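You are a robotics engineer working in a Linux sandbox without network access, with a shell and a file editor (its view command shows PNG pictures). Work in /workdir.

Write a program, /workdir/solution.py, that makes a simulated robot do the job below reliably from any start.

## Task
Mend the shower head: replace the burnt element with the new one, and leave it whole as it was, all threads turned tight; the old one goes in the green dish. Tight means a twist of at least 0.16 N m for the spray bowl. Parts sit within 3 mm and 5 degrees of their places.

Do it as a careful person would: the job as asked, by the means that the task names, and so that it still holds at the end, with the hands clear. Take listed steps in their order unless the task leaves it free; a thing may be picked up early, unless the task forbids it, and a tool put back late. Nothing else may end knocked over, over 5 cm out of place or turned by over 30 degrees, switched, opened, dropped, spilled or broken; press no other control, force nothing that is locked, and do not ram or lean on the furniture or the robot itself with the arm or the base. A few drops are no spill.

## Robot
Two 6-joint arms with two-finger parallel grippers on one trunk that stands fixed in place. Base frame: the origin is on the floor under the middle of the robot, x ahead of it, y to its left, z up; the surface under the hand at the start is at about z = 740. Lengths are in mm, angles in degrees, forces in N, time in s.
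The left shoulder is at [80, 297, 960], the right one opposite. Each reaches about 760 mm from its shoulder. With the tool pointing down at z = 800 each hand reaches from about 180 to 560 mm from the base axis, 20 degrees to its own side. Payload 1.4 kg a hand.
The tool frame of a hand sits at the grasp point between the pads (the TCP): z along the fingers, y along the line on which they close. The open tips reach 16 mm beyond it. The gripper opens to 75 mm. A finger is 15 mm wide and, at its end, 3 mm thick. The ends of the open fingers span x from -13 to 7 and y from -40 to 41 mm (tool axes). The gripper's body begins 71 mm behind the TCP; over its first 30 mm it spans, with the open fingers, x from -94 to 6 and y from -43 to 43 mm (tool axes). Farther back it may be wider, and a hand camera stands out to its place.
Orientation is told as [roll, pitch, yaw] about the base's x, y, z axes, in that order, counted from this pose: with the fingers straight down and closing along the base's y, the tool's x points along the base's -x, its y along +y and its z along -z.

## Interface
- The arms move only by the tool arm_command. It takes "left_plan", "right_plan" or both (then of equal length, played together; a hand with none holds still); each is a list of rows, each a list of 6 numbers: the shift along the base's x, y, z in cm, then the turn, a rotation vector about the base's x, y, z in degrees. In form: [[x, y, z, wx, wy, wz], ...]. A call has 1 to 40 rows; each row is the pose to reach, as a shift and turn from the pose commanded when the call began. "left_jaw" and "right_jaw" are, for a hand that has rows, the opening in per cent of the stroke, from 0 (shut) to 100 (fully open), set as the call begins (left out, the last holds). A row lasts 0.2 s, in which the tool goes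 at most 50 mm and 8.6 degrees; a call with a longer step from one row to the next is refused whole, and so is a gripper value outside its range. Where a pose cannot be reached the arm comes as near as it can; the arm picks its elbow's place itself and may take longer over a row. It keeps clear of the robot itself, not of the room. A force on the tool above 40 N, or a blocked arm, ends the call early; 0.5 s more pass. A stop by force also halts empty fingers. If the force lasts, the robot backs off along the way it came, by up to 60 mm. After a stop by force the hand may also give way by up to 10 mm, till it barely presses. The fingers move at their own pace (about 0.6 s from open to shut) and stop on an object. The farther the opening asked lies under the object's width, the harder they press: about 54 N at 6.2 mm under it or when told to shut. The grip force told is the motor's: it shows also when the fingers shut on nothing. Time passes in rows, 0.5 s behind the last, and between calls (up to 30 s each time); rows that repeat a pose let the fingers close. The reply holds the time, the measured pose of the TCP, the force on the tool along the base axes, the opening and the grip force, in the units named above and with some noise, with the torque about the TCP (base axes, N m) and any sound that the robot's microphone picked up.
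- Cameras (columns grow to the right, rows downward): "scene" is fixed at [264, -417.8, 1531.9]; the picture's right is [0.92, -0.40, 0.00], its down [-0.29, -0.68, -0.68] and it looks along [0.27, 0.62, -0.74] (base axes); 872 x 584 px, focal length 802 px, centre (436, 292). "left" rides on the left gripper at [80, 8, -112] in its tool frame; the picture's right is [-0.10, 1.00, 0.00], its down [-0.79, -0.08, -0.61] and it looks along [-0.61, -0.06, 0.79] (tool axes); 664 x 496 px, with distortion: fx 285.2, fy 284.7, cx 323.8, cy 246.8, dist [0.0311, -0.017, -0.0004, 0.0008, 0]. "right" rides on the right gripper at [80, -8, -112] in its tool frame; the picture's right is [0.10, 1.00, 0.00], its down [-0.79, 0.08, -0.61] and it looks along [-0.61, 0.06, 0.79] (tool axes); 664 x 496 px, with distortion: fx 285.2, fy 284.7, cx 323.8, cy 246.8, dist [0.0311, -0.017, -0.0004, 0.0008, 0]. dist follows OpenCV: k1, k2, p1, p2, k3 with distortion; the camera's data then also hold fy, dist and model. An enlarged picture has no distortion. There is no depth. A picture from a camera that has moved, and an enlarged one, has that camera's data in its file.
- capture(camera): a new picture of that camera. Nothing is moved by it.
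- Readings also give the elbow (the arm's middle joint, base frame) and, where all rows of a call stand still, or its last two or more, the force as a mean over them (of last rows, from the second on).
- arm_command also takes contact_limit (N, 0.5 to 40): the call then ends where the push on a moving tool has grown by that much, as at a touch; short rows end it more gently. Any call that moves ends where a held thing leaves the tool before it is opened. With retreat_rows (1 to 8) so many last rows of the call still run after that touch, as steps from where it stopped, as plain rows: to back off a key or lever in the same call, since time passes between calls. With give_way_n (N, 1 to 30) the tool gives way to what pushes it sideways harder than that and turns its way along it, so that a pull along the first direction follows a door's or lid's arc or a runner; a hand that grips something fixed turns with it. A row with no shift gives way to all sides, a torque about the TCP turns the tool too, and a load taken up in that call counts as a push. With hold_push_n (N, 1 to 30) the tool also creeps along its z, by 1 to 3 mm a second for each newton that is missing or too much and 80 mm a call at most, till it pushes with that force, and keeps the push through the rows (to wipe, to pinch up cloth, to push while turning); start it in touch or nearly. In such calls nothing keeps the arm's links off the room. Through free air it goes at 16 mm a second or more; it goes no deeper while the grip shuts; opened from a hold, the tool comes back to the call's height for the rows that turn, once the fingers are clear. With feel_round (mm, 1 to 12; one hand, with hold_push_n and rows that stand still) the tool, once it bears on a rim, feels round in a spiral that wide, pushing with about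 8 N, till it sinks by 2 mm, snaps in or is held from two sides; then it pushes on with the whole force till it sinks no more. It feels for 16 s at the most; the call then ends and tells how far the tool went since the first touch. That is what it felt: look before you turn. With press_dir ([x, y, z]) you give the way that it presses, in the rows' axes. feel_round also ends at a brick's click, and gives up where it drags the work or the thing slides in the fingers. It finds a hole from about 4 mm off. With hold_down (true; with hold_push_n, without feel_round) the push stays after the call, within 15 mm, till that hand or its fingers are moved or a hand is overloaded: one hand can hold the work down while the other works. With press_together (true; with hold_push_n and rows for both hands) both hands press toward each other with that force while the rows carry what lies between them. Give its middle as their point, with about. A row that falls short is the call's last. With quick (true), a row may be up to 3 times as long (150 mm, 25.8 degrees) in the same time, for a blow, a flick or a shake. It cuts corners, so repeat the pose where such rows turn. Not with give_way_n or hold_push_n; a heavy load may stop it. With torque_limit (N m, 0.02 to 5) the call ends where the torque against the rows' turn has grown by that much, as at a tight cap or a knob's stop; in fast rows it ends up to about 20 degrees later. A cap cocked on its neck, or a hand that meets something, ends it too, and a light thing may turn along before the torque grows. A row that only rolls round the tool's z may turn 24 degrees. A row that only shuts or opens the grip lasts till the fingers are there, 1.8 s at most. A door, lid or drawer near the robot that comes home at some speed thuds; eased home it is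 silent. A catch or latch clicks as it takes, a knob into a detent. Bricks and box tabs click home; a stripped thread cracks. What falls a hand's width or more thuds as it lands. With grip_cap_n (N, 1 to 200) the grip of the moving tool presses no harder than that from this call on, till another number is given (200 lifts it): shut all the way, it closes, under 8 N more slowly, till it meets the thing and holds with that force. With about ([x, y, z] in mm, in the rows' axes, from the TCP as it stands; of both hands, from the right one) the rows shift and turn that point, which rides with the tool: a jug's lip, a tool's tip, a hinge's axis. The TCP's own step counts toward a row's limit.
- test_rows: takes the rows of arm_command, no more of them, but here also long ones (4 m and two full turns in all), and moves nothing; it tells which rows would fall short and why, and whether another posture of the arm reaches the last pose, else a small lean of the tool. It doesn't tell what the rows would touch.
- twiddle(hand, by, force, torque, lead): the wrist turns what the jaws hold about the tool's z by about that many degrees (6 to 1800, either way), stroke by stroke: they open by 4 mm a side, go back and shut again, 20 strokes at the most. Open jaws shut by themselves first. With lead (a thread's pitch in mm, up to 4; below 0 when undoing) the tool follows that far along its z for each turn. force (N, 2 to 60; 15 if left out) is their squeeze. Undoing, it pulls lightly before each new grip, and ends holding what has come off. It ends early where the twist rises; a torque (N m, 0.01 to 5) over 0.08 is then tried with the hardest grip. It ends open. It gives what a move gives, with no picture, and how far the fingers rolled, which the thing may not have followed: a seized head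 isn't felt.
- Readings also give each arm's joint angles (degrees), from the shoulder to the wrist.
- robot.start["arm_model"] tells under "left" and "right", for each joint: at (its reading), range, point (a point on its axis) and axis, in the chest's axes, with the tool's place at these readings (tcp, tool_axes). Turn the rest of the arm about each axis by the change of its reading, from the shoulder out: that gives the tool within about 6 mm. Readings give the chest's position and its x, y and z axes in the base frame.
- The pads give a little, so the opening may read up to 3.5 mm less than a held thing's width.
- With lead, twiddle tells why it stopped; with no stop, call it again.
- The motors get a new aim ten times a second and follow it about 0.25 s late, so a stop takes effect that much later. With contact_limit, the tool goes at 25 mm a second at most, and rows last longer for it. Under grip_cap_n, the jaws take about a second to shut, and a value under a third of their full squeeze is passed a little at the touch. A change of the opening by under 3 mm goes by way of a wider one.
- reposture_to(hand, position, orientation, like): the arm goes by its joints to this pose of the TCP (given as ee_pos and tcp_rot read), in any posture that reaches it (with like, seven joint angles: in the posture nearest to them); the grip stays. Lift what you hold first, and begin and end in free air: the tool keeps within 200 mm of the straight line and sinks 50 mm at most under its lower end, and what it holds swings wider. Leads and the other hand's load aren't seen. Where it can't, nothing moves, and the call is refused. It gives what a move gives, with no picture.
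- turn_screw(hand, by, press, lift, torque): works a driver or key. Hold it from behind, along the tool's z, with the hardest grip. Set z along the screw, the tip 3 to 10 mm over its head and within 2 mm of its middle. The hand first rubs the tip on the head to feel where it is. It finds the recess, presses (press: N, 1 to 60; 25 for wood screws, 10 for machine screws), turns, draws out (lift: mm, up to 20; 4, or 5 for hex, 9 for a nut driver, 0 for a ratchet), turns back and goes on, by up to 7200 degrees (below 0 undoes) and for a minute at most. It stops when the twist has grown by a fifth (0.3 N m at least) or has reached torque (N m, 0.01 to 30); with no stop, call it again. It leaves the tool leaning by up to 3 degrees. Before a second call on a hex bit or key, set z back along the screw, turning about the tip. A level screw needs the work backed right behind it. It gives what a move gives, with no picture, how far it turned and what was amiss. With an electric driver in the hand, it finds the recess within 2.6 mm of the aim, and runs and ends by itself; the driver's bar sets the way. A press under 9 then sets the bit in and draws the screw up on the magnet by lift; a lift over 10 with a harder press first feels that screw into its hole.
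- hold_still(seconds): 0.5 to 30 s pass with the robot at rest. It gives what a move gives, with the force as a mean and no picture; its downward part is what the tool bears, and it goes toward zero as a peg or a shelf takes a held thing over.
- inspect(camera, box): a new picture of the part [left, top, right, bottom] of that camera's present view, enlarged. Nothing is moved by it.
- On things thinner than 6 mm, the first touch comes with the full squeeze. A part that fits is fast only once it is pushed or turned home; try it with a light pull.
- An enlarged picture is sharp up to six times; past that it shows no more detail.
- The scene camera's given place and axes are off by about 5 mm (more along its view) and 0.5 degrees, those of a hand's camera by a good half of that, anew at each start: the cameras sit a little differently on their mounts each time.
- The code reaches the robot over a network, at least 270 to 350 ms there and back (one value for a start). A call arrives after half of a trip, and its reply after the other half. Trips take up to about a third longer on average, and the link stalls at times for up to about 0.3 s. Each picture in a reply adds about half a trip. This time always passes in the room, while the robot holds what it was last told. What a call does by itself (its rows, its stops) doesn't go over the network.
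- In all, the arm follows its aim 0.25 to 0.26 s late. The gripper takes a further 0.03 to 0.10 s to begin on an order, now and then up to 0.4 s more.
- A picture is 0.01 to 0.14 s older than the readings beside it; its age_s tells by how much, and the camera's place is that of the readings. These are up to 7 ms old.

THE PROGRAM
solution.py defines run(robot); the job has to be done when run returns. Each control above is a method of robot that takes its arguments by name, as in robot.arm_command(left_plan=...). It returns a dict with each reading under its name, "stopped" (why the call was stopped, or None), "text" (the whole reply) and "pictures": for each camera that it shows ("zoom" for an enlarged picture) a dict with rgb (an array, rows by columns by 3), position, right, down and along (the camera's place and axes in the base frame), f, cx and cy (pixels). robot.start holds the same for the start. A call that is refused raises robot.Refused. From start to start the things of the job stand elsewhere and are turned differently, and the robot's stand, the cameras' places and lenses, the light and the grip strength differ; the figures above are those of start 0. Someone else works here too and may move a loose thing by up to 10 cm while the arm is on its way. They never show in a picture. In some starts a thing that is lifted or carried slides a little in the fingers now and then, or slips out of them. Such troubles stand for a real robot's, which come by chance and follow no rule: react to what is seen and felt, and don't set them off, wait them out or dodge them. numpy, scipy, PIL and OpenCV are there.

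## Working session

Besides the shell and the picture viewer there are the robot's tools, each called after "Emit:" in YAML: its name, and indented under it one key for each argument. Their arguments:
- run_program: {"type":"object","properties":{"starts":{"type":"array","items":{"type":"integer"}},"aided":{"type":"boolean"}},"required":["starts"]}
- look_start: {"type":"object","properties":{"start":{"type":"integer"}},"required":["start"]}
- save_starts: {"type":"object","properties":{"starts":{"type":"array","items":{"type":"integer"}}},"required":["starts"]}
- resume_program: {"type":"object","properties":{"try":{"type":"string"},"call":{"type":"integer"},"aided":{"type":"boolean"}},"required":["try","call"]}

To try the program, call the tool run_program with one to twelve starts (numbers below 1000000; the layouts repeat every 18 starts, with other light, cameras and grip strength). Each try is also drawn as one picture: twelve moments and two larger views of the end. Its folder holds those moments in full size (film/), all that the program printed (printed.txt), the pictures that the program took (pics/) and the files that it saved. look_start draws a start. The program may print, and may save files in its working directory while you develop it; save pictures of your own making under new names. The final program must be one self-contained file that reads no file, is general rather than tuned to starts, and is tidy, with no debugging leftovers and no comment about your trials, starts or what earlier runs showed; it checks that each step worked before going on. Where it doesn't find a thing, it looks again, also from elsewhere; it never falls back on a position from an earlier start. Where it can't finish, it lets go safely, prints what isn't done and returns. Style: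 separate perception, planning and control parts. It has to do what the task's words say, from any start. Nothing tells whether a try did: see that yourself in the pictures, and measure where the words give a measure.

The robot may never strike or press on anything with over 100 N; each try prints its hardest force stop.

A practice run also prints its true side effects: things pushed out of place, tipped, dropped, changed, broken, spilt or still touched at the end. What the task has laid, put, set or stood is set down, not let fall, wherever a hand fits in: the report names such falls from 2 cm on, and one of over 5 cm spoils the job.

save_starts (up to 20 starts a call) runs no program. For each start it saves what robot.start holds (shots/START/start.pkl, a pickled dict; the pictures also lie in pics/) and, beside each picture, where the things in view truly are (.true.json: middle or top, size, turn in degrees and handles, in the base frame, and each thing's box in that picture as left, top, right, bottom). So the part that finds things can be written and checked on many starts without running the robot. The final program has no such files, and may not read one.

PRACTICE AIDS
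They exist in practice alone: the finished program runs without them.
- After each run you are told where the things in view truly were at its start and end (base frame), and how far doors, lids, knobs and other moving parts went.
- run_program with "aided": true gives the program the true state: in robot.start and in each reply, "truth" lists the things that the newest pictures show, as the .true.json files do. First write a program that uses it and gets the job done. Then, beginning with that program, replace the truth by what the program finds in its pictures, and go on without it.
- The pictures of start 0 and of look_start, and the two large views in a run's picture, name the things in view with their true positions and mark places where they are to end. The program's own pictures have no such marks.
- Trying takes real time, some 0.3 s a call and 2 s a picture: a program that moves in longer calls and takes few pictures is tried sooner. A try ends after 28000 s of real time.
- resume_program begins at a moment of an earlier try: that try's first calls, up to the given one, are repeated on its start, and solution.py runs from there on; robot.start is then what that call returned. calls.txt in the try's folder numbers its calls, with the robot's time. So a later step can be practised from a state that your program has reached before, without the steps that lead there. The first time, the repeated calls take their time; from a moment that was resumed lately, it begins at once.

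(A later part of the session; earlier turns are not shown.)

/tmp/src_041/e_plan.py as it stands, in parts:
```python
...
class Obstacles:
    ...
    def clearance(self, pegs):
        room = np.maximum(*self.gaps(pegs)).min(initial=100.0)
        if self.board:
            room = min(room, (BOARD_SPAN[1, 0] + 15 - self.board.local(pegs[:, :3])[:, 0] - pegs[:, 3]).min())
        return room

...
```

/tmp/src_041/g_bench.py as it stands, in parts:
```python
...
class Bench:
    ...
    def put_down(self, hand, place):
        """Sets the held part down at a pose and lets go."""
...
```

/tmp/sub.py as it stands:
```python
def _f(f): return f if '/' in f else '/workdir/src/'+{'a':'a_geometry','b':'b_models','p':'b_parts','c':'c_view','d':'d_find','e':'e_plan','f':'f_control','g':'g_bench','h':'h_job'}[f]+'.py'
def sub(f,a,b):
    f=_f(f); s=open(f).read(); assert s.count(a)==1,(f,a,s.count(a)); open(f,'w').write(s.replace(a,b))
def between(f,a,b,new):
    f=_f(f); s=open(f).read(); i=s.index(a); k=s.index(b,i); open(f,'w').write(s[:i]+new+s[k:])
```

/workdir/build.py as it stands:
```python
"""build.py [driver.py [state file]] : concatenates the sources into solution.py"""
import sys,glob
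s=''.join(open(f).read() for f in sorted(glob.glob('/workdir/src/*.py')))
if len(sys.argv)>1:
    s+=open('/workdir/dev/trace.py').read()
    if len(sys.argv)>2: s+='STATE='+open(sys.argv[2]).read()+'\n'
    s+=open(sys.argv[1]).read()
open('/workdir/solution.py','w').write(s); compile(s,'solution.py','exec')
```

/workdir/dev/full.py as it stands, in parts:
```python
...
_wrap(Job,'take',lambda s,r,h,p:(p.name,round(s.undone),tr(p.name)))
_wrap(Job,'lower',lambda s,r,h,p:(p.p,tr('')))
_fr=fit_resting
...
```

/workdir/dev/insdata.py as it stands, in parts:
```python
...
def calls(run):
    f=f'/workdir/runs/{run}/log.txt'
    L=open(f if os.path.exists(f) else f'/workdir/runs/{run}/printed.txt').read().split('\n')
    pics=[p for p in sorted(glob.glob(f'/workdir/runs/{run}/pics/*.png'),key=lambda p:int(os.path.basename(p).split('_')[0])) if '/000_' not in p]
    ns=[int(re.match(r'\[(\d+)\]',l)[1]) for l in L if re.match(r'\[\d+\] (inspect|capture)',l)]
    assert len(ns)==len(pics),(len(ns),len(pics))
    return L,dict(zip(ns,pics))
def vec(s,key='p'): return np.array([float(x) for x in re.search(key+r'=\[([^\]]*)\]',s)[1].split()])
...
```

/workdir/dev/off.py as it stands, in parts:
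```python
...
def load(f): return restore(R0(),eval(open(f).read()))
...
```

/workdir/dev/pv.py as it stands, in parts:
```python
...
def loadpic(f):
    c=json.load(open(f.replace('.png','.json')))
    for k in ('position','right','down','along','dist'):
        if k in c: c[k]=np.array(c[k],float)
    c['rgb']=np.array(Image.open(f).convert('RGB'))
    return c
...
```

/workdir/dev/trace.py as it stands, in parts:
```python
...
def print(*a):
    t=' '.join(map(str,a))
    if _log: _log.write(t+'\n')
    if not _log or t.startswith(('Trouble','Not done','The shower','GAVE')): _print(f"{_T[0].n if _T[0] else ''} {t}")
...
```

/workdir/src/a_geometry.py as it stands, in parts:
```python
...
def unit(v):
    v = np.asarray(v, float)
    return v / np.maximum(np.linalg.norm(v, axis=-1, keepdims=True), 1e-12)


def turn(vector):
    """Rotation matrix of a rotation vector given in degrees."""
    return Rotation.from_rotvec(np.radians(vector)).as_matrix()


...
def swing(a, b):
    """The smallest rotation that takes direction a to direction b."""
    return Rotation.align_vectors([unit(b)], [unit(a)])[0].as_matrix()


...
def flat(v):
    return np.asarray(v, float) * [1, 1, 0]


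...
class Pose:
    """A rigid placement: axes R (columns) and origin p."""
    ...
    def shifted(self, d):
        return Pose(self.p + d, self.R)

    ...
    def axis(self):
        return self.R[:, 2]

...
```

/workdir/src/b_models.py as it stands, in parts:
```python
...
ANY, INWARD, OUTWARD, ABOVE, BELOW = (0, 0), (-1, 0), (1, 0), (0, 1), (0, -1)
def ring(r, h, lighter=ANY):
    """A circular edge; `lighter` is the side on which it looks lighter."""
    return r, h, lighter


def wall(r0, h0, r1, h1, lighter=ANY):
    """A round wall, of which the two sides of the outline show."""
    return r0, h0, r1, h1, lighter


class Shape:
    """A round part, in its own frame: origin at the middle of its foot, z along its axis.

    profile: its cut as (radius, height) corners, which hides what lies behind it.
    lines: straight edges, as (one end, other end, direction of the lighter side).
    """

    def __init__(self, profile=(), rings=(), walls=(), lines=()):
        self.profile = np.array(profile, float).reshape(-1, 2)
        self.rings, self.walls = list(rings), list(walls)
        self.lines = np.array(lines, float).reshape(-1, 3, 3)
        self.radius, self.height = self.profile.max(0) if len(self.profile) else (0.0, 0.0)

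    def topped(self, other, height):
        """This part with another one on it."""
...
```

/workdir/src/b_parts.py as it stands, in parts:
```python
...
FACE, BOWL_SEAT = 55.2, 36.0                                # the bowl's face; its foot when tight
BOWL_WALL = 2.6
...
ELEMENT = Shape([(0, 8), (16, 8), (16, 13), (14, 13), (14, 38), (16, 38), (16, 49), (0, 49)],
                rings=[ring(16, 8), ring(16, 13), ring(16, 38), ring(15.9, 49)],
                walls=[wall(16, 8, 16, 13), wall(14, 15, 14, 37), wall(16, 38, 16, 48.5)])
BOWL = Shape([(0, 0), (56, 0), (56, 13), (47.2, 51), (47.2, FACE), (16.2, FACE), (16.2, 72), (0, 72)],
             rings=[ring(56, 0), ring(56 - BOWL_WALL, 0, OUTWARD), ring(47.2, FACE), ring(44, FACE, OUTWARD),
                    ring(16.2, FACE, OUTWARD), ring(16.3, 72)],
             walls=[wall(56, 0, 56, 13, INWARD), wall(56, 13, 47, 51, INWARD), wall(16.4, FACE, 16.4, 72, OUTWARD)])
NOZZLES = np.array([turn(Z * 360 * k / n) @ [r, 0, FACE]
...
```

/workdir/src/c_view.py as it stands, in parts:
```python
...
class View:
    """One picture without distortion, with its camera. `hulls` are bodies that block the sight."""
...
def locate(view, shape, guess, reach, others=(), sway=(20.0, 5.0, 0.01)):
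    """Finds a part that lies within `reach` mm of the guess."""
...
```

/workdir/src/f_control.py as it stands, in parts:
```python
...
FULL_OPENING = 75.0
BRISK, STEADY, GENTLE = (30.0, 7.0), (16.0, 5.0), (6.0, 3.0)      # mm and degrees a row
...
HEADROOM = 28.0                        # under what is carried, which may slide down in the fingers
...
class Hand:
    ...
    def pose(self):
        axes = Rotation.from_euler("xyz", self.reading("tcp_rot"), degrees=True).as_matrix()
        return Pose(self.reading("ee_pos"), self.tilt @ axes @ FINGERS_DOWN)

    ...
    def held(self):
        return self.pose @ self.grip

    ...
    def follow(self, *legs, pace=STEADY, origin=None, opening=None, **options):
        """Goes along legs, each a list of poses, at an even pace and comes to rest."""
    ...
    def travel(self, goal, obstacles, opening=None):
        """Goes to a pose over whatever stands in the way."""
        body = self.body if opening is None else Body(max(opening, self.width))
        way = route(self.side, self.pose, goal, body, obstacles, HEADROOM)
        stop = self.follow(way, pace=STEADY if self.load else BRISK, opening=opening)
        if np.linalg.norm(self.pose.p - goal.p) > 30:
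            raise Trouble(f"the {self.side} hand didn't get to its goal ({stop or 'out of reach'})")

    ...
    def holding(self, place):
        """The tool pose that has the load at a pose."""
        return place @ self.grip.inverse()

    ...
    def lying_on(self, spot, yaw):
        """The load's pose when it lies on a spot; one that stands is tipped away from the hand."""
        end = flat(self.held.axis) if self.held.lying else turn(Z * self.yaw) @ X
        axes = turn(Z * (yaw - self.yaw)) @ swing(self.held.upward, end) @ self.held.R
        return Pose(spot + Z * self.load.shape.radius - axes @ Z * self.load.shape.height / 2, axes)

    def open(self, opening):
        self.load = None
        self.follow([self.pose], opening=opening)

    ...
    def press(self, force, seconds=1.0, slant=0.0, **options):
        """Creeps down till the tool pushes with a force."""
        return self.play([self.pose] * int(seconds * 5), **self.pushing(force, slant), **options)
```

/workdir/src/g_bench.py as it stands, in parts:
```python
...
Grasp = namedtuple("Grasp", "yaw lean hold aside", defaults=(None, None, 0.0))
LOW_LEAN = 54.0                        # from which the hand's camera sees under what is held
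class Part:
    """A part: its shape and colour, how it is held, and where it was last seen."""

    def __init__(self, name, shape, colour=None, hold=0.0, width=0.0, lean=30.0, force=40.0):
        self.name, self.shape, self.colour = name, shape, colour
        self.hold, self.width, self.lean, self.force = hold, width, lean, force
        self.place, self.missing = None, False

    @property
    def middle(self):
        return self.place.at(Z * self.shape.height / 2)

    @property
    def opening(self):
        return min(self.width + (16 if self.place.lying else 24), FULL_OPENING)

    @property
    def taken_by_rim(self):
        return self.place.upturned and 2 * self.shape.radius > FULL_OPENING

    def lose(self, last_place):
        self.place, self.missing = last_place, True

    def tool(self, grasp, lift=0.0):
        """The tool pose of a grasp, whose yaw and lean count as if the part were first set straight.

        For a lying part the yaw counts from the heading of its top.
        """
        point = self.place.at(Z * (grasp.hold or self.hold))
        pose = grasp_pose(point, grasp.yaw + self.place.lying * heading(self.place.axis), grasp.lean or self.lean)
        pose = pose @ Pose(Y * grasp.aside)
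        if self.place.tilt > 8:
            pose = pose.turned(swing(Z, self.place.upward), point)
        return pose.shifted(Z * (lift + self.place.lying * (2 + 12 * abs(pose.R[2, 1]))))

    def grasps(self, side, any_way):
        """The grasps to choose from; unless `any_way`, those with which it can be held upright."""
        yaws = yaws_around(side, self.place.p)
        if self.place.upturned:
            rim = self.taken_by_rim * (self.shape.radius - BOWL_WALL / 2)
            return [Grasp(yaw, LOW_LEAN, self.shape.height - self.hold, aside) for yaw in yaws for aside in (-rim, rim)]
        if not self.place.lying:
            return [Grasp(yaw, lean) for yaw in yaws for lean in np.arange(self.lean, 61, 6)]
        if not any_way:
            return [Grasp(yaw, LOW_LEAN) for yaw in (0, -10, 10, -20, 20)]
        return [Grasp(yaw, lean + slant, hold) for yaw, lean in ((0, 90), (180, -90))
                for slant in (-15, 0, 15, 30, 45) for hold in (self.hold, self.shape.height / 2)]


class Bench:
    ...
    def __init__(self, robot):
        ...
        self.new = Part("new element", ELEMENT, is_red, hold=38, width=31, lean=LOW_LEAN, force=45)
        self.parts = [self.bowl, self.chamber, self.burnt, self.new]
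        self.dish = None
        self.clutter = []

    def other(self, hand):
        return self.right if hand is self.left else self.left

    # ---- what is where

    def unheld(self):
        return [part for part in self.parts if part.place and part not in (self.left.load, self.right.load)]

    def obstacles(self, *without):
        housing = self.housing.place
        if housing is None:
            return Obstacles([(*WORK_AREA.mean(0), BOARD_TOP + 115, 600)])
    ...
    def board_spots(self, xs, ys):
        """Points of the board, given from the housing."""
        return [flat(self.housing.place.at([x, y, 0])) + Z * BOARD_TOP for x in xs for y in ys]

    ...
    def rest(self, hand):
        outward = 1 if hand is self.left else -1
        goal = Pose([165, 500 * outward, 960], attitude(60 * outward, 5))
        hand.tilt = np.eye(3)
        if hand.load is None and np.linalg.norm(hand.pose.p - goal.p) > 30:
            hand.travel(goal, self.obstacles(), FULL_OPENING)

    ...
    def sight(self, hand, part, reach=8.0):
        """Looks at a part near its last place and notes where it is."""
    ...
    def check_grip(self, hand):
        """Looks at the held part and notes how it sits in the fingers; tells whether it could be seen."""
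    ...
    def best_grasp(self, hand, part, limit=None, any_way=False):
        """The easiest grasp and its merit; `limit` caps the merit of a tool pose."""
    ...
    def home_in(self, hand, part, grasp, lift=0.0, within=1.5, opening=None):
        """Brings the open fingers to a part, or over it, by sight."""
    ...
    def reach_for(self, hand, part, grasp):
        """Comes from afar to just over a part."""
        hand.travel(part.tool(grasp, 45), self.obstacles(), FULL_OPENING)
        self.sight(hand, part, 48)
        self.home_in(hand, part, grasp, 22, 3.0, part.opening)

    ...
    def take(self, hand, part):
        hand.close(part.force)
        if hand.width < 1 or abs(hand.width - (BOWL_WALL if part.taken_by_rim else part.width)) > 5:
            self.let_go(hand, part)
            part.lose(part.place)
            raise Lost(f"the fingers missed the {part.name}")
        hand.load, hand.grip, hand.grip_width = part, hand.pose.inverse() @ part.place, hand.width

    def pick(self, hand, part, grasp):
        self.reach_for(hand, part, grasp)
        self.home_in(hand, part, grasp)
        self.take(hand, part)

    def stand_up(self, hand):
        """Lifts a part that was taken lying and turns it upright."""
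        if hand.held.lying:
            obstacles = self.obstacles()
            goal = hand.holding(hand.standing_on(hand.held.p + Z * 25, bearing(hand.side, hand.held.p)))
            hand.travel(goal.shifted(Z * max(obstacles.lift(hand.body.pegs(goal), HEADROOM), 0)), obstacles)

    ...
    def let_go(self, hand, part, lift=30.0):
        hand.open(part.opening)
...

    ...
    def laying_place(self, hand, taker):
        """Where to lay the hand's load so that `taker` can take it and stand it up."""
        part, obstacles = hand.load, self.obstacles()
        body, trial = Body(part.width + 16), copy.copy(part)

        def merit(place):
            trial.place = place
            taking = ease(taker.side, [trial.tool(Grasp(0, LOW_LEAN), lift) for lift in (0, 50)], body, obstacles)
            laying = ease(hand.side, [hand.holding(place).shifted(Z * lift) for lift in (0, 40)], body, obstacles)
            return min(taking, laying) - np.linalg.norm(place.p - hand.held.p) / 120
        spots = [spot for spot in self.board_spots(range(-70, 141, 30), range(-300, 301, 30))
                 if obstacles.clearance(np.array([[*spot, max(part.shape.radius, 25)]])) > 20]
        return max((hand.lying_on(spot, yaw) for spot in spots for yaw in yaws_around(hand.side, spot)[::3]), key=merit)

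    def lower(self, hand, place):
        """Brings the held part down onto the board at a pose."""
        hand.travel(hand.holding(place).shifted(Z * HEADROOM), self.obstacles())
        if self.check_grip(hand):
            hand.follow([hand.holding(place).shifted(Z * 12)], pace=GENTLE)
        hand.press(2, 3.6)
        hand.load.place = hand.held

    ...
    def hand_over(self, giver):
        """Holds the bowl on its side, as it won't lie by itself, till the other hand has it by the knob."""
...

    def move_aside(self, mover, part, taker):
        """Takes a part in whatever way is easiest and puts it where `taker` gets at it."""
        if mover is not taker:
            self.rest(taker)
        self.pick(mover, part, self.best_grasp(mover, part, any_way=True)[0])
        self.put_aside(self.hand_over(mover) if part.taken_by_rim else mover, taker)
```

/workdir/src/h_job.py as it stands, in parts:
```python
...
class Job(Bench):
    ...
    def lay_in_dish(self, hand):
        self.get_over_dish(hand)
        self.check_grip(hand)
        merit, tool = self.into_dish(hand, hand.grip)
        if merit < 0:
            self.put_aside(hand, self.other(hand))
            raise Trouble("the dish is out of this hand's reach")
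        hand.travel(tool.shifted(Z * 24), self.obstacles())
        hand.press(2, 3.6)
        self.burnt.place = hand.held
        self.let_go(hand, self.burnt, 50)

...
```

View /workdir/pics/m.png

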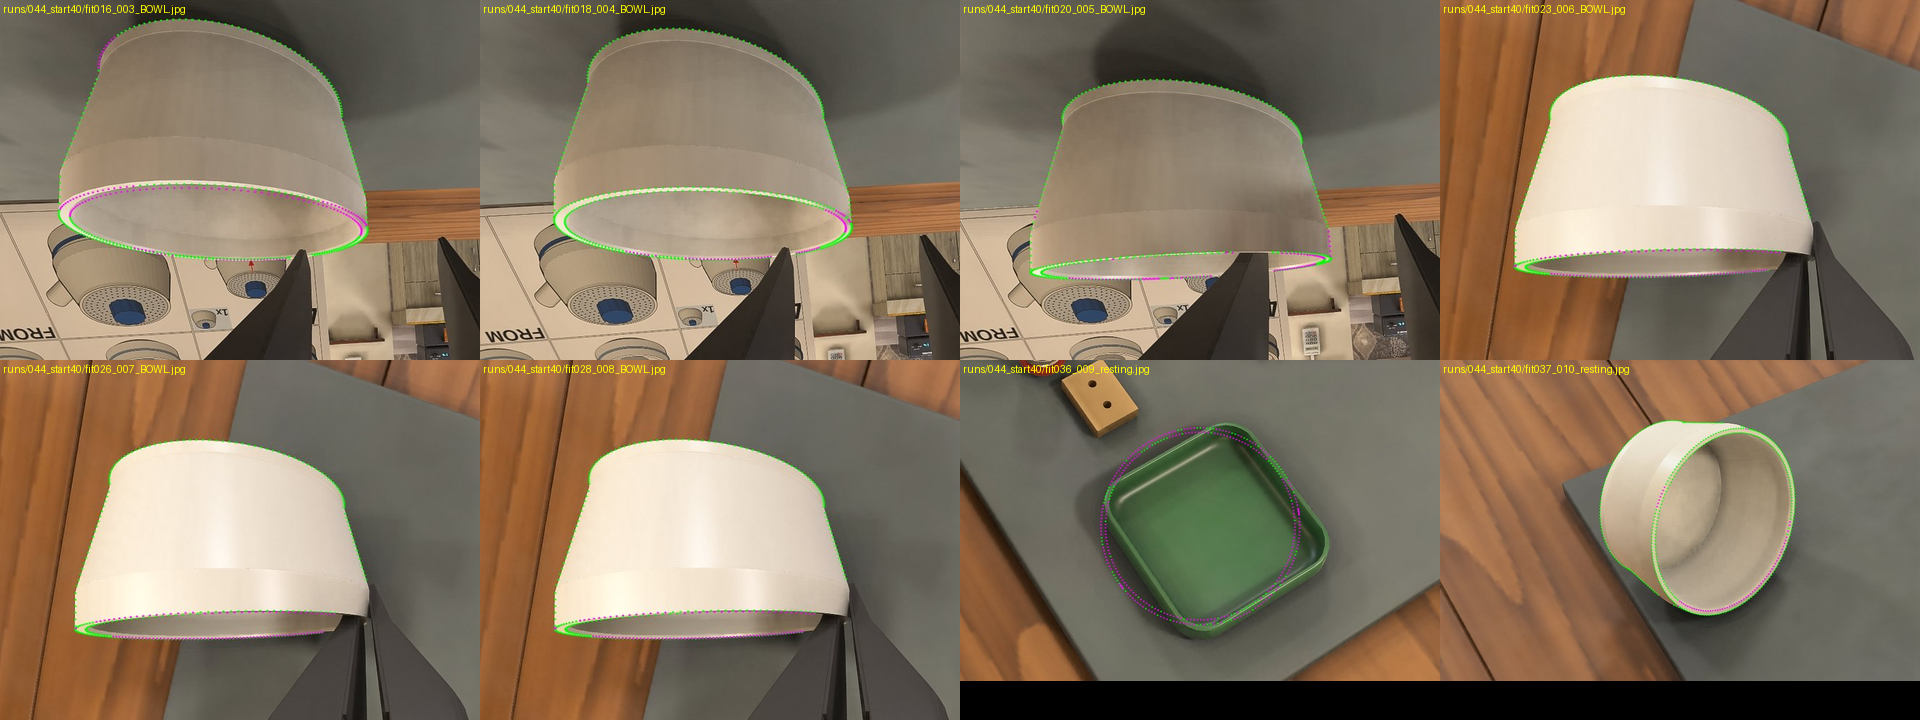

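```bash
cd /workdir; export OMP_NUM_THREADS=1 OPENBLAS_NUM_THREADS=1; cat > /tmp/e1.py <<'E'
exec(open('/tmp/sub.py').read())
between('g','''    def lower(self, hand, place):''','''    def move_aside(self''','''    def put_down(self, hand, place):
        """Sets the held part down at a pose and lets go."""
        part = hand.load
        hand.travel(hand.holding(place).shifted(Z * HEADROOM), self.obstacles())
        if self.check_grip(hand):
            hand.follow([hand.holding(place).shifted(Z * 12)], pace=GENTLE)
        hand.press(2, 3.6)
        part.place = hand.held
        self.let_go(hand, part)
        self.sight(hand, part, 12)

    def put_aside(self, hand, taker):
        """Stands the load aside, or lays it there if it is an element or isn't upright."""
        laid = hand.held.tilt > 50 or hand.load.shape is ELEMENT
        self.put_down(hand, (self.laying_place if laid else self.parking_place)(hand, taker))
        if hand is not taker:
            self.rest(hand)

''')
sub('g','''        self.pick(mover, part, self.best_grasp(mover, part, any_way=True)[0])
        self.put_aside(self.hand_over(mover) if part.taken_by_rim else mover, taker)
''','''        grasp, _ = self.best_grasp(mover, part, any_way=True)
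        self.reach_for(mover, part, grasp)
        self.home_in(mover, part, grasp)
        self.take(mover, part)
        self.put_aside(mover, taker)
''')
between('g','''    def pick(self, hand''','''    def stand_up(self''','')
between('g','''    def other(self, hand''','''    # ---- what is where''','')
sub('h',"self.put_aside(hand, self.other(hand))","self.put_aside(hand, self.left if hand is self.right else self.right)")
sub('g','''        if self.place.upturned:
            rim = self.taken_by_rim * (self.shape.radius - BOWL_WALL / 2)
            return [Grasp(yaw, LOW_LEAN, self.shape.height - self.hold, aside) for yaw in yaws for aside in (-rim, rim)]
''','''        if self.taken_by_rim:
            rim = self.shape.radius - BOWL_WALL / 2
            return [Grasp(yaw, 48, 7, aside) for yaw in yaws for aside in (-rim, rim)]
        if self.place.upturned:
            return [Grasp(yaw, LOW_LEAN, self.shape.height - self.hold) for yaw in yaws]
''')
sub('f','''        end = flat(self.held.axis) if self.held.lying else turn(Z * self.yaw) @ X
        axes = turn(Z * (yaw - self.yaw)) @ swing(self.held.upward, end) @ self.held.R
        return Pose(spot + Z * self.load.shape.radius - axes @ Z * self.load.shape.height / 2, axes)
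''','''        shape, axis = self.load.shape, self.held.axis
        top = flat(axis) if self.held.lying else turn(Z * self.yaw) @ X * axis[2]
        axes = turn(Z * (yaw - self.yaw)) @ swing(axis, unit(top) - Z * shape.taper) @ self.held.R
        return Pose(spot + Z * shape.radius - axes @ Z * shape.height / 2, axes)
''')
sub('b','''    lines: straight edges, as (one end, other end, direction of the lighter side).
''','''    lines: straight edges, as (one end, other end, direction of the lighter side).
    taper: the slope of the wall on which it can lie.
''')
sub('b',"def __init__(self, profile=(), rings=(), walls=(), lines=()):","def __init__(self, profile=(), rings=(), walls=(), lines=(), taper=0.0):")
sub('b',"self.rings, self.walls = list(rings), list(walls)","self.rings, self.walls, self.taper = list(rings), list(walls), taper")
sub('p',"wall(16.4, FACE, 16.4, 72, OUTWARD)])","wall(16.4, FACE, 16.4, 72, OUTWARD)],\n             taper=0.24)")
E
python /tmp/e1.py; sed -i "s/_wrap(Job,'lower'/_wrap(Job,'put_down'/" dev/full.py dev/lostbowl.py
cat > /tmp/t1.py <<'E'
exec(open('/workdir/dev/insdata.py').read().split("if __name__")[0])
def bowl(inner):
    return Shape(BOWL.profile,[ring(56,0)]+([ring(53.4,0,inner)] if inner else [])+BOWL.rings[2:],BOWL.walls)
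rng=np.random.default_rng(0)
for run,ns in (('044_start40',(14,16,20,23)),('043_start40',(14,18,39,45)),('042_start40',(18,29,87))):
  L,P=calls(run)
  for n in ns:
    v=View(loadpic(P[n]))
    i=next(i for i,l in enumerate(L) if l.startswith(f'[{n}]'))
    p=vec(L[i+1]); ax=unit(vec(L[i+1],'tilt'))
    out=[]
    for inner in (None,ANY,OUTWARD):
        r=np.random.default_rng(n); res=[]
        for k in range(4):
            g=Pose(p+r.normal(0,5,3),turn(r.normal(0,2.5,3))@swing(Z,ax))
            f=locate(v,bowl(inner),g,20); res.append(round(f.share,2))
        out.append(res)
    print(run,n,out,flush=True)
E
timeout 550 python /tmp/t1.py
```

```text
044_start40 14 [[0.51, 0.4, 0.71, 0.7], [0.43, 0.41, 0.52, 0.46], [0.63, 0.38, 0.49, 0.6]]
044_start40 16 [[0.75, 0.95, 0.74, 0.55], [0.36, 0.8, 0.59, 0.8], [0.6, 0.78, 0.61, 0.54]]
044_start40 20 [[0.3, 0.84, 0.53, 0.49], [0.29, 0.71, 0.48, 0.22], [0.26, 0.55, 0.67, 0.2]]
044_start40 23 [[0.3, 0.84, 0.85, 0.85], [0.41, 0.77, 0.53, 0.77], [0.29, 0.59, 0.49, 0.65]]
043_start40 14 [[0.44, 0.47, 0.75, 0.74], [0.43, 0.4, 0.77, 0.58], [0.37, 0.41, 0.77, 0.55]]
043_start40 18 [[0.76, 0.39, 0.77, 0.77], [0.75, 0.39, 0.75, 0.75], [0.5, 0.39, 0.5, 0.5]]
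043_start40 39 [[0.96, 0.76, 0.55, 0.64], [0.79, 0.63, 0.41, 0.55], [0.75, 0.7, 0.48, 0.71]]
043_start40 45 [[0.79, 0.79, 0.79, 0.79], [0.53, 0.75, 0.57, 0.75], [0.52, 0.52, 0.52, 0.51]]
042_start40 18 [[0.55, 0.31, 0.54, 0.94], [0.47, 0.3, 0.42, 0.77], [0.46, 0.23, 0.48, 0.73]]
042_start40 29 [[0.94, 0.77, 0.95, 0.51], [0.76, 0.57, 0.62, 0.38], [0.74, 0.58, 0.63, 0.43]]
042_start40 87 [[0.72, 0.7, 0.62, 0.69], [0.74, 0.37, 0.34, 0.47], [0.74, 0.49, 0.5, 0.51]]
```

```bash
cd /workdir; export OMP_NUM_THREADS=1 OPENBLAS_NUM_THREADS=1; cat > /tmp/e1.py <<'E'
exec(open('/tmp/sub.py').read())
sub('p','''rings=[ring(56, 0), ring(56 - BOWL_WALL, 0, OUTWARD), ring(47.2, FACE), ring(44, FACE, OUTWARD),
                    ring(16.2, FACE, OUTWARD), ring(16.3, 72)],''','''rings=[ring(56, 0), ring(47.2, FACE), ring(44, FACE, OUTWARD), ring(16.2, FACE, OUTWARD), ring(16.3, 72)],''')
E
python /tmp/e1.py; timeout 550 python dev/t_rest.py 042,043,044,041_start114 BOWL
```

```text
041_start114 94 scene BOWL    old 0.19 tilt   8 | new 0.81 tilt  28 n 397 mid [552.45 323.07 795.96] 5.3s *
041_start114 95 scene BOWL    old 0.00 tilt   0 | new 0.28 tilt  90 n 82 mid [822.28  40.44 770.77] 6.1s 
041_start114 96 scene BOWL    old 0.00 tilt   0 | new 0.83 tilt  28 n 356 mid [552.42 323.04 796.02] 5.2s *
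041_start114 99 left  BOWL    old 0.25 tilt  93 | new 0.88 tilt  29 n 377 mid [557.72 319.7  806.55] 5.1s *
041_start114 100 left  BOWL    old 0.00 tilt   0 | new 0.21 tilt  96 n 62 mid [510.14 239.41 817.92] 3.9s 
041_start114 104 left  BOWL    old 0.15 tilt  92 | new 0.79 tilt  29 n 301 mid [556.39 320.44 801.05] 4.5s *
041_start114 105 left  BOWL    old 0.00 tilt   0 | new 0.26 tilt 104 n 74 mid [518.81 231.41 855.07] 4.6s 
041_start114 109 right BOWL    old 0.00 tilt   0 | new 0.19 tilt  98 n 54 mid [526.37 211.19 841.71] 4.3s 
041_start114 113 right BOWL    old 0.00 tilt   0 | new 0.28 tilt 174 n 73 mid [506.02 237.46 800.4 ] 4.3s 
041_start114 116 scene BOWL    old 0.18 tilt   7 | new 0.81 tilt  28 n 397 mid [552.45 323.07 795.96] 5.1s *
041_start114 117 scene BOWL    old 0.00 tilt   0 | new 0.28 tilt 104 n 85 mid [808.58  57.28 815.63] 4.6s 
041_start114 118 scene BOWL    old 0.00 tilt   0 | new 0.82 tilt  28 n 355 mid [552.42 323.04 796.02] 4.7s *
041_start114 120 scene BOWL    old 0.18 tilt   7 | new 0.81 tilt  28 n 397 mid [552.45 323.07 795.96] 5.0s *
041_start114 121 scene BOWL    old 0.00 tilt   0 | new 0.27 tilt 105 n 82 mid [806.68  55.34 818.11] 4.8s 
042_start40 12 scene BOWL    old 0.64 tilt 179 | new 0.98 tilt 179 n 297 mid [581.03 310.75 793.58] 4.5s 
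042_start40 13 scene BOWL    old 0.28 tilt 168 | new 0.38 tilt 165 n 97 mid [500.43 183.26 717.35] 4.9s 
042_start40 14 scene BOWL    old 0.23 tilt 166 | new 0.27 tilt 134 n 77 mid [ 466.1  -125.82  811.07] 4.7s 
042_start40 15 scene BOWL    old 0.24 tilt  90 | new 0.27 tilt  91 n 90 mid [749.04 236.97 820.77] 5.1s 
042_start40 16 scene BOWL    old 0.23 tilt 119 | new 0.29 tilt 116 n 84 mid [491.5  135.34 812.21] 5.2s 
042_start40 23 scene BOWL    old 0.63 tilt 179 | new 0.98 tilt 179 n 296 mid [581.03 310.75 793.58] 4.7s 
042_start40 24 scene BOWL    old 0.28 tilt 168 | new 0.40 tilt 163 n 100 mid [500.05 183.92 718.25] 4.9s 
042_start40 25 scene BOWL    old 0.22 tilt 166 | new 0.26 tilt 134 n 74 mid [ 466.11 -125.69  810.92] 4.6s 
042_start40 26 scene BOWL    old 0.24 tilt  90 | new 0.26 tilt  91 n 86 mid [749.11 237.03 820.68] 5.4s 
042_start40 27 scene BOWL    old 0.21 tilt 113 | new 0.29 tilt 116 n 83 mid [491.51 135.4  812.2 ] 5.0s 
042_start40 34 scene BOWL    old 0.63 tilt 179 | new 0.98 tilt 179 n 296 mid [581.03 310.75 793.57] 4.2s 
042_start40 35 scene BOWL    old 0.28 tilt 168 | new 0.38 tilt 163 n 94 mid [500.13 183.88 718.17] 5.1s 
042_start40 36 scene BOWL    old 0.22 tilt 166 | new 0.26 tilt 129 n 73 mid [ 474.94 -111.71  789.58] 4.6s 
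042_start40 37 scene BOWL    old 0.24 tilt  90 | new 0.26 tilt  91 n 86 mid [748.91 236.85 820.93] 5.4s 
043_start40 12 scene BOWL    old 0.96 tilt 179 | new 0.98 tilt 179 n 297 mid [581.06 310.8  793.51] 4.9s 
043_start40 37 scene BOWL    old 0.95 tilt 179 | new 0.77 tilt 179 n 230 mid [439.7  255.02 795.02] 5.7s 
043_start40 51 scene BOWL    old 0.94 tilt 179 | new 0.78 tilt 179 n 234 mid [425.28 264.2  794.98] 5.1s 
043_start40 76 scene BOWL    old 0.92 tilt 179 | new 0.91 tilt 179 n 270 mid [447.95 246.52 793.1 ] 4.7s 
043_start40 103 scene BOWL    old 0.91 tilt 179 | new 0.91 tilt 179 n 272 mid [441.  243.9 792.8] 4.7s 
044_start40 12 scene BOWL    old 0.96 tilt 179 | new 0.98 tilt 179 n 297 mid [581.06 310.8  793.51] 4.6s 
044_start40 36 scene BOWL    old 0.22 tilt 165 | new 0.27 tilt 167 n 70 mid [ 466.11 -125.06  783.53] 5.5s 
044_start40 37 scene BOWL    old 0.84 tilt 103 | new 0.79 tilt 102 n 241 mid [417.56 400.2  809.89] 5.5s 
```

```bash
cd /workdir; python build.py dev/lostbowl.py runs/034_start40/state_prepare.txt
```

```text
(no output)
```

Emit:
resume_program:
  try: "038_start40"
  call: 87
  aided: true

```text
start 40: the program ran to its end; ended at 408 s after 53 calls; force stops 0; side effects: none; picture: runs/045_start40/film.png
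truly, at the start (base frame, mm): new element middle [449.0, 36.0, 776.0], turned 38.0 degrees; spray bowl middle [475.0, 140.0, 824.0], turned -90.0 degrees; scrap dish top [475.0, -125.0, 756.0], turned -90.0 degrees; shower housing middle [506.0, 140.0, 774.0], turned -90.0 degrees; green dish middle [475.0, -125.0, 763.0], turned -90.0 degrees; shower work board middle [535.0, 140.0, 761.0], turned -90.0 degrees
truly, at the end (base frame, mm): heating chamber middle [475.0, 139.0, 810.0], turned -89.0 degrees; new element middle [449.0, 36.0, 776.0], turned 38.0 degrees; spray bowl middle [603.0, 371.0, 788.0], turned 137.0 degrees; scrap dish top [475.0, -125.0, 756.0], turned -90.0 degrees
```

```bash
cd /workdir; grep -v "inspect\|dots" runs/045_start40/log.txt | cut -c1-300 | head -90
```

```text
##### remove_bowl t=0 undone=900
[11] capture {'camera': 'scene'}
      resting BOWL at [583.6 316.9 752. ] p=[580.8 310.4 829.6] tilt=[  0.4   0.6 -57.3] share=0.98 n=297
      TRUE [('spray bowl', [572.0, 300.0, 788.0], -118.0, 180)]
    hunt ('spray bowl', array([583.4, 314.8, 788.7]), array([  0.4,   0.6, -57.3]), None)
    best_grasp ('left', 'spray bowl', (Grasp(yaw=np.float64(6.580616429723571), lean=48, hold=7, aside=np.float64(54.7)), np.float64(11.32455532033676)))
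    best_grasp ('left', 'spray bowl', (Grasp(yaw=np.float64(6.580616429723571), lean=48, hold=7, aside=np.float64(54.7)), np.float64(11.32455532033676)))
    best_grasp ('right', 'spray bowl', (Grasp(yaw=np.float64(74.58762482133506), lean=48, hold=7, aside=np.float64(54.7)), np.float64(-117.2243585166284)))
    best_grasp ('left', 'spray bowl', (Grasp(yaw=np.float64(6.580616429723571), lean=48, hold=7, aside=np.float64(54.7)), np.float64(11.32455532033676)))
[13] t=288.9 arm_ left 17 [ 408.8 -132.2  -93.4   24.9  -37.   -52.9] {'left_jaw': 100.0} -> p=[569.9, 365.0, 869.6] r=[0.9, -47.2, 5.8] F=[-0.5, 0.8, 1.8] Tz=-0.01 w=74.9 g=0.1 
      fit BOWL p=[573.8 305.3 824.8] d=[-9.4 -9.1  0. ] tilt=[  1.4   2.3 -57.2] yaw=180.0 share=0.71 n=124
[15] t=293.1 arm_ left 10 [-10.   -6.7 -22.6   1.8  -1.8   0.1] {'left_jaw': 76.0} -> p=[560.1, 357.0, 847.3] r=[3.1, -49.4, 3.8] F=[-0.7, 0.1, 1.6] Tz=0.0 w=56.9 g=0.1 
      fit BOWL p=[570.5 301.  825.6] d=[-3.3 -4.4  0.8] tilt=[  1.7   3.  -57.2] yaw=180.0 share=0.98 n=289
[17] t=296.9 arm_ left 10 [-2.8 -2.4  1.1  0.9 -0.5  0.4] {'left_jaw': 76.0} -> p=[558.4, 354.9, 848.3] r=[4.5, -50.1, 2.9] F=[0.3, 0.7, 1.7] Tz=0.02 w=56.9 g=0.1 
      fit BOWL p=[570.2 301.3 825.7] d=[-0.3  0.3  0.1] tilt=[  1.7   3.  -57.2] yaw=180.0 share=0.96 n=280
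[19] t=300.6 arm_ left 8 [ -1.   -0.3 -21.4  -0.1   0.2   0.3]  -> p=[557.1, 354.9, 826.3] r=[4.5, -50.0, 2.9] F=[-1.0, 0.5, 1.3] Tz=-0.01 w=56.9 g=0.0 
      fit BOWL p=[570.  300.1 825.9] d=[-0.1 -1.1  0.2] tilt=[  1.7   3.  -57.2] yaw=180.0 share=0.90 n=249
[21] t=304.1 arm_ left 8 [-0.4 -2.   0.3 -0.2  0.   0. ]  -> p=[555.7, 352.6, 825.4] r=[5.0, -49.6, 2.5] F=[-2.0, 0.0, 1.3] Tz=-0.02 w=56.9 g=0.1 
      fit BOWL p=[570.3 300.1 826.4] d=[ 0.3 -0.1  0.5] tilt=[  1.7   2.9 -57.2] yaw=180.0 share=0.91 n=248
[23] t=307.8 arm_ left 9 [ 1.4  1.1  1.7 -0.5 -0.4  0.2]  -> p=[558.1, 355.5, 829.7] r=[4.8, -50.2, 2.9] F=[0.3, -0.2, 1.9] Tz=0.01 w=56.9 g=0.0 
      fit BOWL p=[570.  302.3 825.8] d=[-0.4  2.2 -0.6] tilt=[  1.6   2.8 -57.2] yaw=180.0 share=0.92 n=256
[25] t=311.2 arm_ left 8 [-1.2  0.1 -2.6 -0.4  0.2 -0. ]  -> p=[555.1, 355.3, 824.9] r=[4.5, -49.8, 3.1] F=[-3.1, -0.8, 1.9] Tz=0.01 w=56.9 g=0.1 
      fit BOWL p=[570.1 301.9 826.3] d=[ 0.2 -0.4  0.5] tilt=[  1.7   2.8 -57.2] yaw=180.0 share=0.90 n=249
[27] t=314.9 arm_ left 9 [ 1.7 -0.1  2.3 -0.2 -0.2  0. ]  -> p=[557.4, 355.5, 827.1] r=[4.2, -49.8, 3.5] F=[-2.6, -0.1, 1.9] Tz=-0.03 w=56.9 g=0.0 
      fit BOWL p=[570.  302.  826.2] d=[-0.1  0.  -0.1] tilt=[  1.7   2.8 -57.2] yaw=180.0 share=0.92 n=254
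[29] t=319.4 arm_ left 2 [0. 0. 0. 0. 0. 0.] {'grip_cap_n': 40.0, 'left_jaw': 0.0} -> p=[558.9, 355.5, 828.0] r=[3.7, -50.5, 3.9] F=[1.0, -0.3, 0.9] Tz=-0.04 w=3.7 g=35.8 
      TRUE [('spray bowl', [572.0, 301.0, 788.0], -118.0, 179)]
    take ('spray bowl', 900, None)
[30] t=329.5 arm_ left 27 [-85.1  23.3  22.8  43.1  71.2 -60.6]  -> p=[473.9, 375.3, 849.9] r=[2.3, 26.8, -67.3] F=[-4.1, 0.5, -0.4] Tz=0.02 w=3.7 g=35.7 
      fit BOWL p=[425.1 354.6 844. ] d=[ 0.6 -0.   0.9] tilt=[-20.2  51.7 -14.3] yaw=94.0 share=0.91 n=222
[32] t=332.1 arm_ left 4 [ -1.1   2.4 -15.8   0.9   0.5  -1.8]  -> p=[473.9, 377.6, 834.9] r=[2.2, 27.7, -68.9] F=[0.5, -0.2, 0.4] Tz=0.05 w=3.7 g=36.2 
[33] t=336.6 arm_ left 18 [0. 0. 0. 0. 0. 0.] {'hold_push_n': 2.0, 'press_dir': [0.0, 0.0, -1.0]} -> p=[473.5, 378.8, 818.9] r=[2.3, 28.6, -69.4] F=[2.0, -1.0, 1.8] Tz=0.08 w=3.7 g=36.4 
[34] t=338.1 arm_ left 2 [0. 0. 0. 0. 0. 0.] {'left_jaw': 65.33333333333333} -> p=[473.6, 378.5, 818.5] r=[2.2, 28.6, -69.5] F=[-3.5, 1.1, 1.0] Tz=0.05 w=49.1 g=0.1 
[35] t=339.5 arm_ left 3 [  3.9 -13.8  26.3   0.    0.    0. ]  -> p=[478.0, 367.1, 839.3] r=[1.6, 29.0, -70.7] F=[0.9, 0.1, -1.8] Tz=0.0 w=49.1 g=0.0 
      fit BOWL p=[431.  358.5 813.6] d=[ 7.7 -0.8  0.4] tilt=[-19.7  52.5 -11.8] yaw=87.7 share=0.97 n=267
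      TRUE [('heating chamber', [475.0, 139.0, 810.0], -89.0, 0), ('new element', [449.0, 36.0, 776.0], 38.0, 0), ('spray bowl', [416.0, 391.0, 802.0], -166.0, 102), ('shower housing', [506.0, 139.0, 774.0], -89.0, 0), ('shower work board', [535.0, 140.0, 761.0], -90.0, 0), ('shower leaflet', [824.0
    put_down (array([423.3, 358.6, 816.4]), None)
    best_grasp ('left', 'spray bowl', (Grasp(yaw=0, lean=54.0, hold=None, aside=0.0), np.float64(8.460027960516332)))
[37] t=348.8 arm_ left 36 [ -73.5   59.8   12.2   11.8  -26.8 -175.2] {'left_jaw': 100.0} -> p=[403.1, 425.1, 858.6] r=[0.4, 48.2, 111.1] F=[-2.3, -2.0, 0.7] Tz=-0.01 w=74.7 g=0.0 
      fit BOWL p=[421.7 358.2 806.6] d=[-9.3 -0.3 -7. ] tilt=[-20.   52.8  -9.9] yaw=83.9 share=0.79 n=203
[39] t=353.7 arm_ left 11 [ -8.3   3.  -34.9   2.3   0.5   0.1] {'left_jaw': 65.33333333333333} -> p=[393.8, 421.5, 842.3] r=[3.6, 50.3, 115.3] F=[-6.7, 5.8, 15.5] Tz=-0.24 w=49.3 g=2.1 
[40] t=355.6 arm_ left 5 [ 0.  0. 20.  0.  0.  0.]  -> p=[394.0, 424.8, 844.7] r=[1.5, 47.3, 112.5] F=[0.5, 2.0, -0.4] Tz=-0.02 w=49.0 g=0.1 
      fit BOWL p=[419.3 355.6 807. ] d=[-2.4 -2.6  0.4] tilt=[-19.   53.  -10.5] yaw=84.9 share=0.76 n=264
[42] t=359.1 arm_ left 8 [ -0.6   1.  -21.2   1.2  -0.7  -1.6] {'left_jaw': 65.33333333333333} -> p=[393.6, 423.8, 839.4] r=[1.9, 48.9, 112.7] F=[-5.4, 5.5, 14.0] Tz=-0.16 w=49.1 g=1.3 
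[43] t=360.9 arm_ left 5 [ 0.  0. 20.  0.  0.  0.]  -> p=[393.4, 427.3, 842.3] r=[0.0, 46.1, 110.2] F=[0.2, 1.5, 0.1] Tz=0.02 w=49.1 g=0.3 
      fit BOWL p=[419.5 355.7 807.6] d=[0.2 0.2 0.6] tilt=[-18.8  52.9 -11.5] yaw=86.8 share=0.75 n=290
[45] t=364.5 arm_ left 8 [  0.3  -1.5 -19.3  -1.3  -0.6  -0.4] {'left_jaw': 65.33333333333333} -> p=[395.4, 423.4, 837.0] r=[1.2, 49.5, 111.8] F=[-6.1, 4.5, 11.0] Tz=-0.11 w=49.0 g=0.7 
      fit BOWL p=[421.9 351.8 802.8] d=[ 2.4 -3.9 -4.7] tilt=[-19.6  52.9  -9.8] yaw=83.5 share=0.76 n=290
[47] t=368.1 arm_ left 8 [ -0.2  -1.3 -16.8   4.    0.5  -0.4] {'left_jaw': 65.33333333333333} -> p=[395.0, 426.2, 805.8] r=[-3.3, 42.6, 106.1] F=[-2.3, -1.7, 2.6] Tz=0.02 w=48.9 g=0.2 
      fit BOWL p=[423.5 346.5 806. ] d=[ 1.5 -5.3  3.1] tilt=[-20.1  52.7  -9.9] yaw=83.9 share=0.75 n=330
[49] t=372.6 arm_ left 12 [ 1.  -9.4 17.3 -3.8  1.1  2.5] {'left_jaw': 65.33333333333333} -> p=[394.2, 417.7, 820.9] r=[0.9, 44.6, 111.1] F=[-1.4, -2.8, 0.8] Tz=0.0 w=48.9 g=0.1 
      fit BOWL p=[424.3 347.1 806.8] d=[0.9 0.5 0.8] tilt=[-20.1  52.7 -10. ] yaw=80.1 share=0.75 n=321
[51] t=376.1 arm_ left 8 [  2.9  -0.8 -19.1  -1.   -1.2   0.5]  -> p=[396.6, 416.5, 801.9] r=[0.0, 46.3, 111.2] F=[-1.2, -2.3, 1.3] Tz=-0.03 w=48.9 g=0.1 
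      fit BOWL p=[423.7 346.9 806.7] d=[-0.6 -0.2 -0.1] tilt=[-20.2  52.7 -10. ] yaw=80.2 share=0.78 n=330
[53] t=379.1 arm_ left 2 [0. 0. 0. 0. 0. 0.] {'grip_cap_n': 40.0, 'left_jaw': 0.0} -> p=[397.0, 416.8, 801.5] r=[-0.5, 46.3, 110.9] F=[0.4, 2.1, 1.2] Tz=-0.03 w=32.8 g=34.6 
      TRUE [('spray bowl', [420.0, 383.0, 802.0], -166.0, 102)]
    take ('spray bowl', 900, None)
[54] t=386.6 arm_ left 33 [ 18.8 -71.  104.7  95.4 -57.2 -73.5]  -> p=[412.6, 345.7, 901.7] r=[-1.1, -52.0, 8.1] F=[2.8, -0.5, -0.5] Tz=0.04 w=32.8 g=34.0 
[55] t=390.5 arm_ left 14 [181.5  27.  -47.3   0.7  -1.7   0.6]  -> p=[596.9, 371.8, 857.4] r=[-0.9, -54.7, 7.8] F=[-3.6, -0.9, 1.0] Tz=0.03 w=32.8 g=34.3 
      fit BOWL p=[607.  372.6 784. ] d=[ 0.1 -0.2  0.9] tilt=[-0.5  0.1 57.3] yaw=-166.6 share=0.68 n=271
[57] t=393.6 arm_ left 5 [ -4.2   1.2 -20.1   0.1   0.7   0.9]  -> p=[591.1, 372.0, 836.2] r=[-0.4, -53.6, 7.8] F=[-0.9, 0.0, 1.5] Tz=-0.04 w=32.8 g=34.2 
[58] t=398.0 arm_ left 18 [0. 0. 0. 0. 0. 0.] {'hold_push_n': 2.0, 'press_dir': [0.0, 0.0, -1.0]} -> p=[593.7, 373.6, 832.9] r=[0.3, -54.3, 7.7] F=[-3.8, -0.9, 4.4] Tz=0.06 w=32.8 g=34.5 
[59] t=399.5 arm_ left 2 [0. 0. 0. 0. 0. 0.] {'left_jaw': 76.0} -> p=[594.2, 373.6, 831.5] r=[0.2, -54.3, 7.7] F=[0.5, 0.7, 0.8] Tz=0.0 w=56.9 g=0.1 
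[60] t=400.9 arm_ left 3 [ 0.  0. 30.  0.  0.  0.]  -> p=[595.3, 373.8, 859.5] r=[0.2, -54.8, 7.7] F=[1.4, -0.6, -1.6] Tz=0.01 w=56.9 g=0.1 
      fit BOWL p=[604.7 377.3 758.2] d=[ 2.6  1.9 -1.4] tilt=[-1.7 -3.1 57.2] yaw=-166.1 share=0.84 n=310
      TRUE [('heating chamber', [475.0, 139.0, 810.0], -89.0, 0), ('new element', [449.0, 36.0, 776.0], 38.0, 0), ('spray bowl', [603.0, 371.0, 788.0], 137.0, 0), ('shower work board', [535.0, 140.0, 761.0], -90.0, 0), ('shower housing', [506.0, 139.0, 774.0], -89.0, 0), ('shower leaflet', [824.0, 1
    put_down (array([601.8, 374.1, 752. ]), None)
[62] t=403.6 hold left   {'seconds': 0.5} -> p=[595.0, 374.0, 859.8] r=[0.2, -54.7, 7.8] F=[1.6, 0.4, -1.6] Tz=0.01 w=56.9 g=0.0 
=== checkpoint remove_bowl at call 62
##### withdraw t=403.6 undone=900
[63] t=408.1 arm_ left 18 [-430.   126.   100.2  -28.8   42.5   48.7] {'left_jaw': 100.0} -> p=[165.8, 501.5, 961.5] r=[0.1, -5.5, 60.4] F=[1.4, 1.8, 0.2] Tz=0.01 w=74.9 g=0.0 
```

View /workdir/runs/045_start40/film.png

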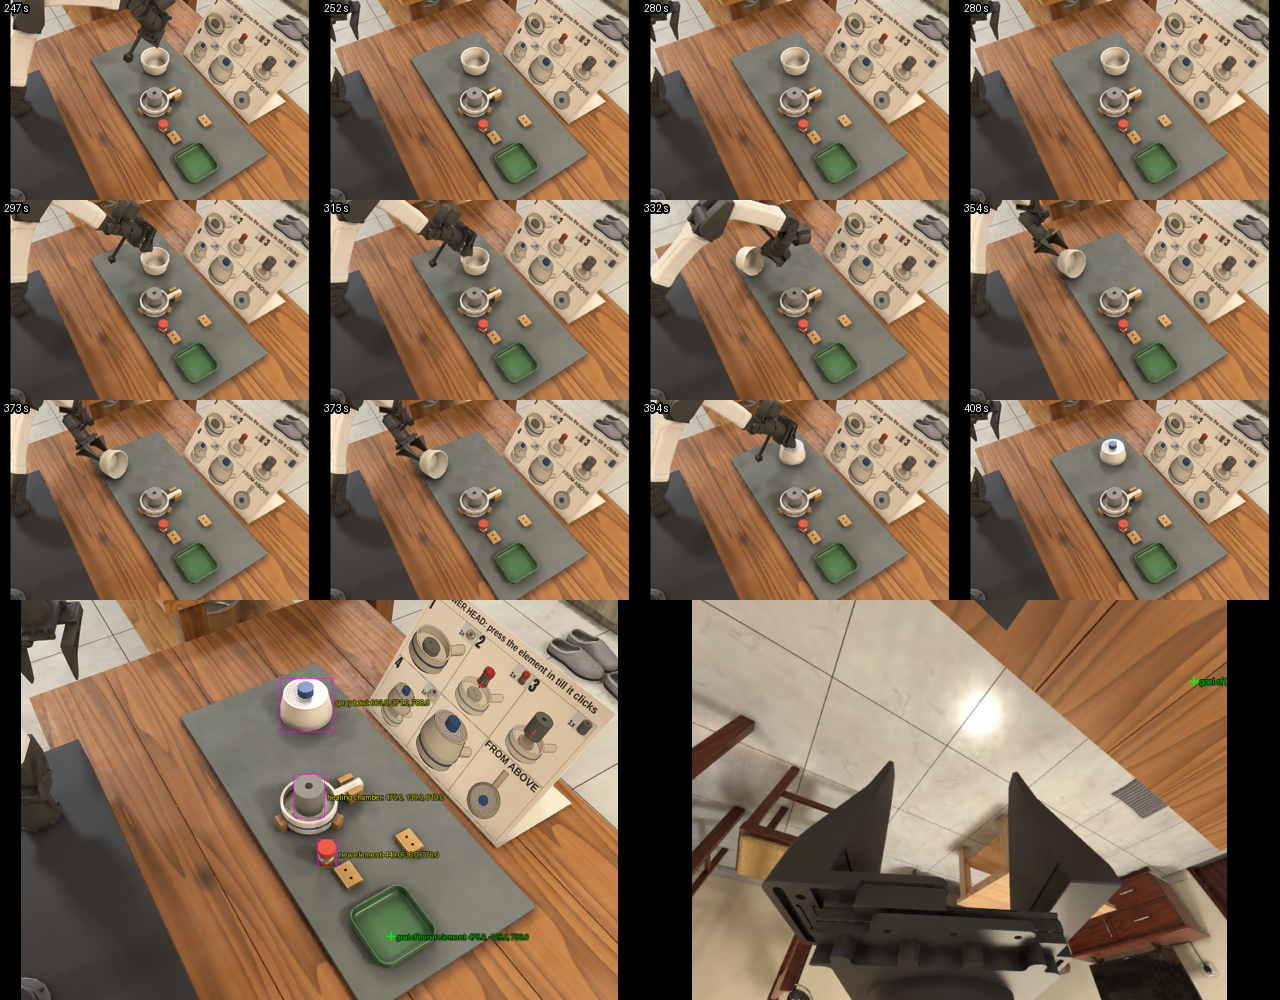

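```bash
cd /workdir; cat > /tmp/e1.py <<'E'
exec(open('/tmp/sub.py').read())
sub('g','''    @property
    def taken_by_rim(self):
        return self.place.upturned and 2 * self.shape.radius > FULL_OPENING
''','''    @property
    def bulky(self):
        return 2 * self.shape.radius > FULL_OPENING

    @property
    def taken_by_rim(self):
        return self.bulky and self.place.upturned
''')
sub('g','''        return pose.shifted(Z * (lift + self.place.lying * (2 + 12 * abs(pose.R[2, 1]))))
''','''        away = -pose.axis if self.bulky and self.place.lying else Z
        return pose.shifted(away * lift + Z * self.place.lying * (2 + 12 * abs(pose.R[2, 1])))
''')
sub('g','''        spots = [spot for spot in self.board_spots(range(-70, 141, 30), range(-300, 301, 30))
                 if obstacles.clearance(np.array([[*spot, max(part.shape.radius, 25)]])) > 20]
''','''        room = max(part.shape.radius, 25)
        spots = [spot for spot in self.board_spots(np.arange(room - 95, 141, 30), np.arange(room - 325, 326 - room, 30))
                 if obstacles.clearance(np.array([[*spot, room]])) > 20]
''')
sub('g','''        if not any_way:
            return [Grasp(yaw, LOW_LEAN) for yaw in (0, -10, 10, -20, 20)]
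''','''        if self.bulky or not any_way:
            return [Grasp(yaw, LOW_LEAN) for yaw in (0, -10, 10, -20, 20)]
''')
E
python /tmp/e1.py; python build.py dev/lostbowl.py runs/041_start114/state_prepare.txt; sed -n 85,96p runs/041_start114/calls.txt | cut -c1-200
```

```text
85 244.7 s arm_command
86 250.8 s arm_command
87 252.7 s arm_command
88 253.1 s inspect
89 257.1 s arm_command
90 261.0 s arm_command
91 266.9 s arm_command
92 271.6 s arm_command
93 272.0 s capture
94 283.0 s inspect
95 284.6 s inspect
96 286.2 s inspect
```

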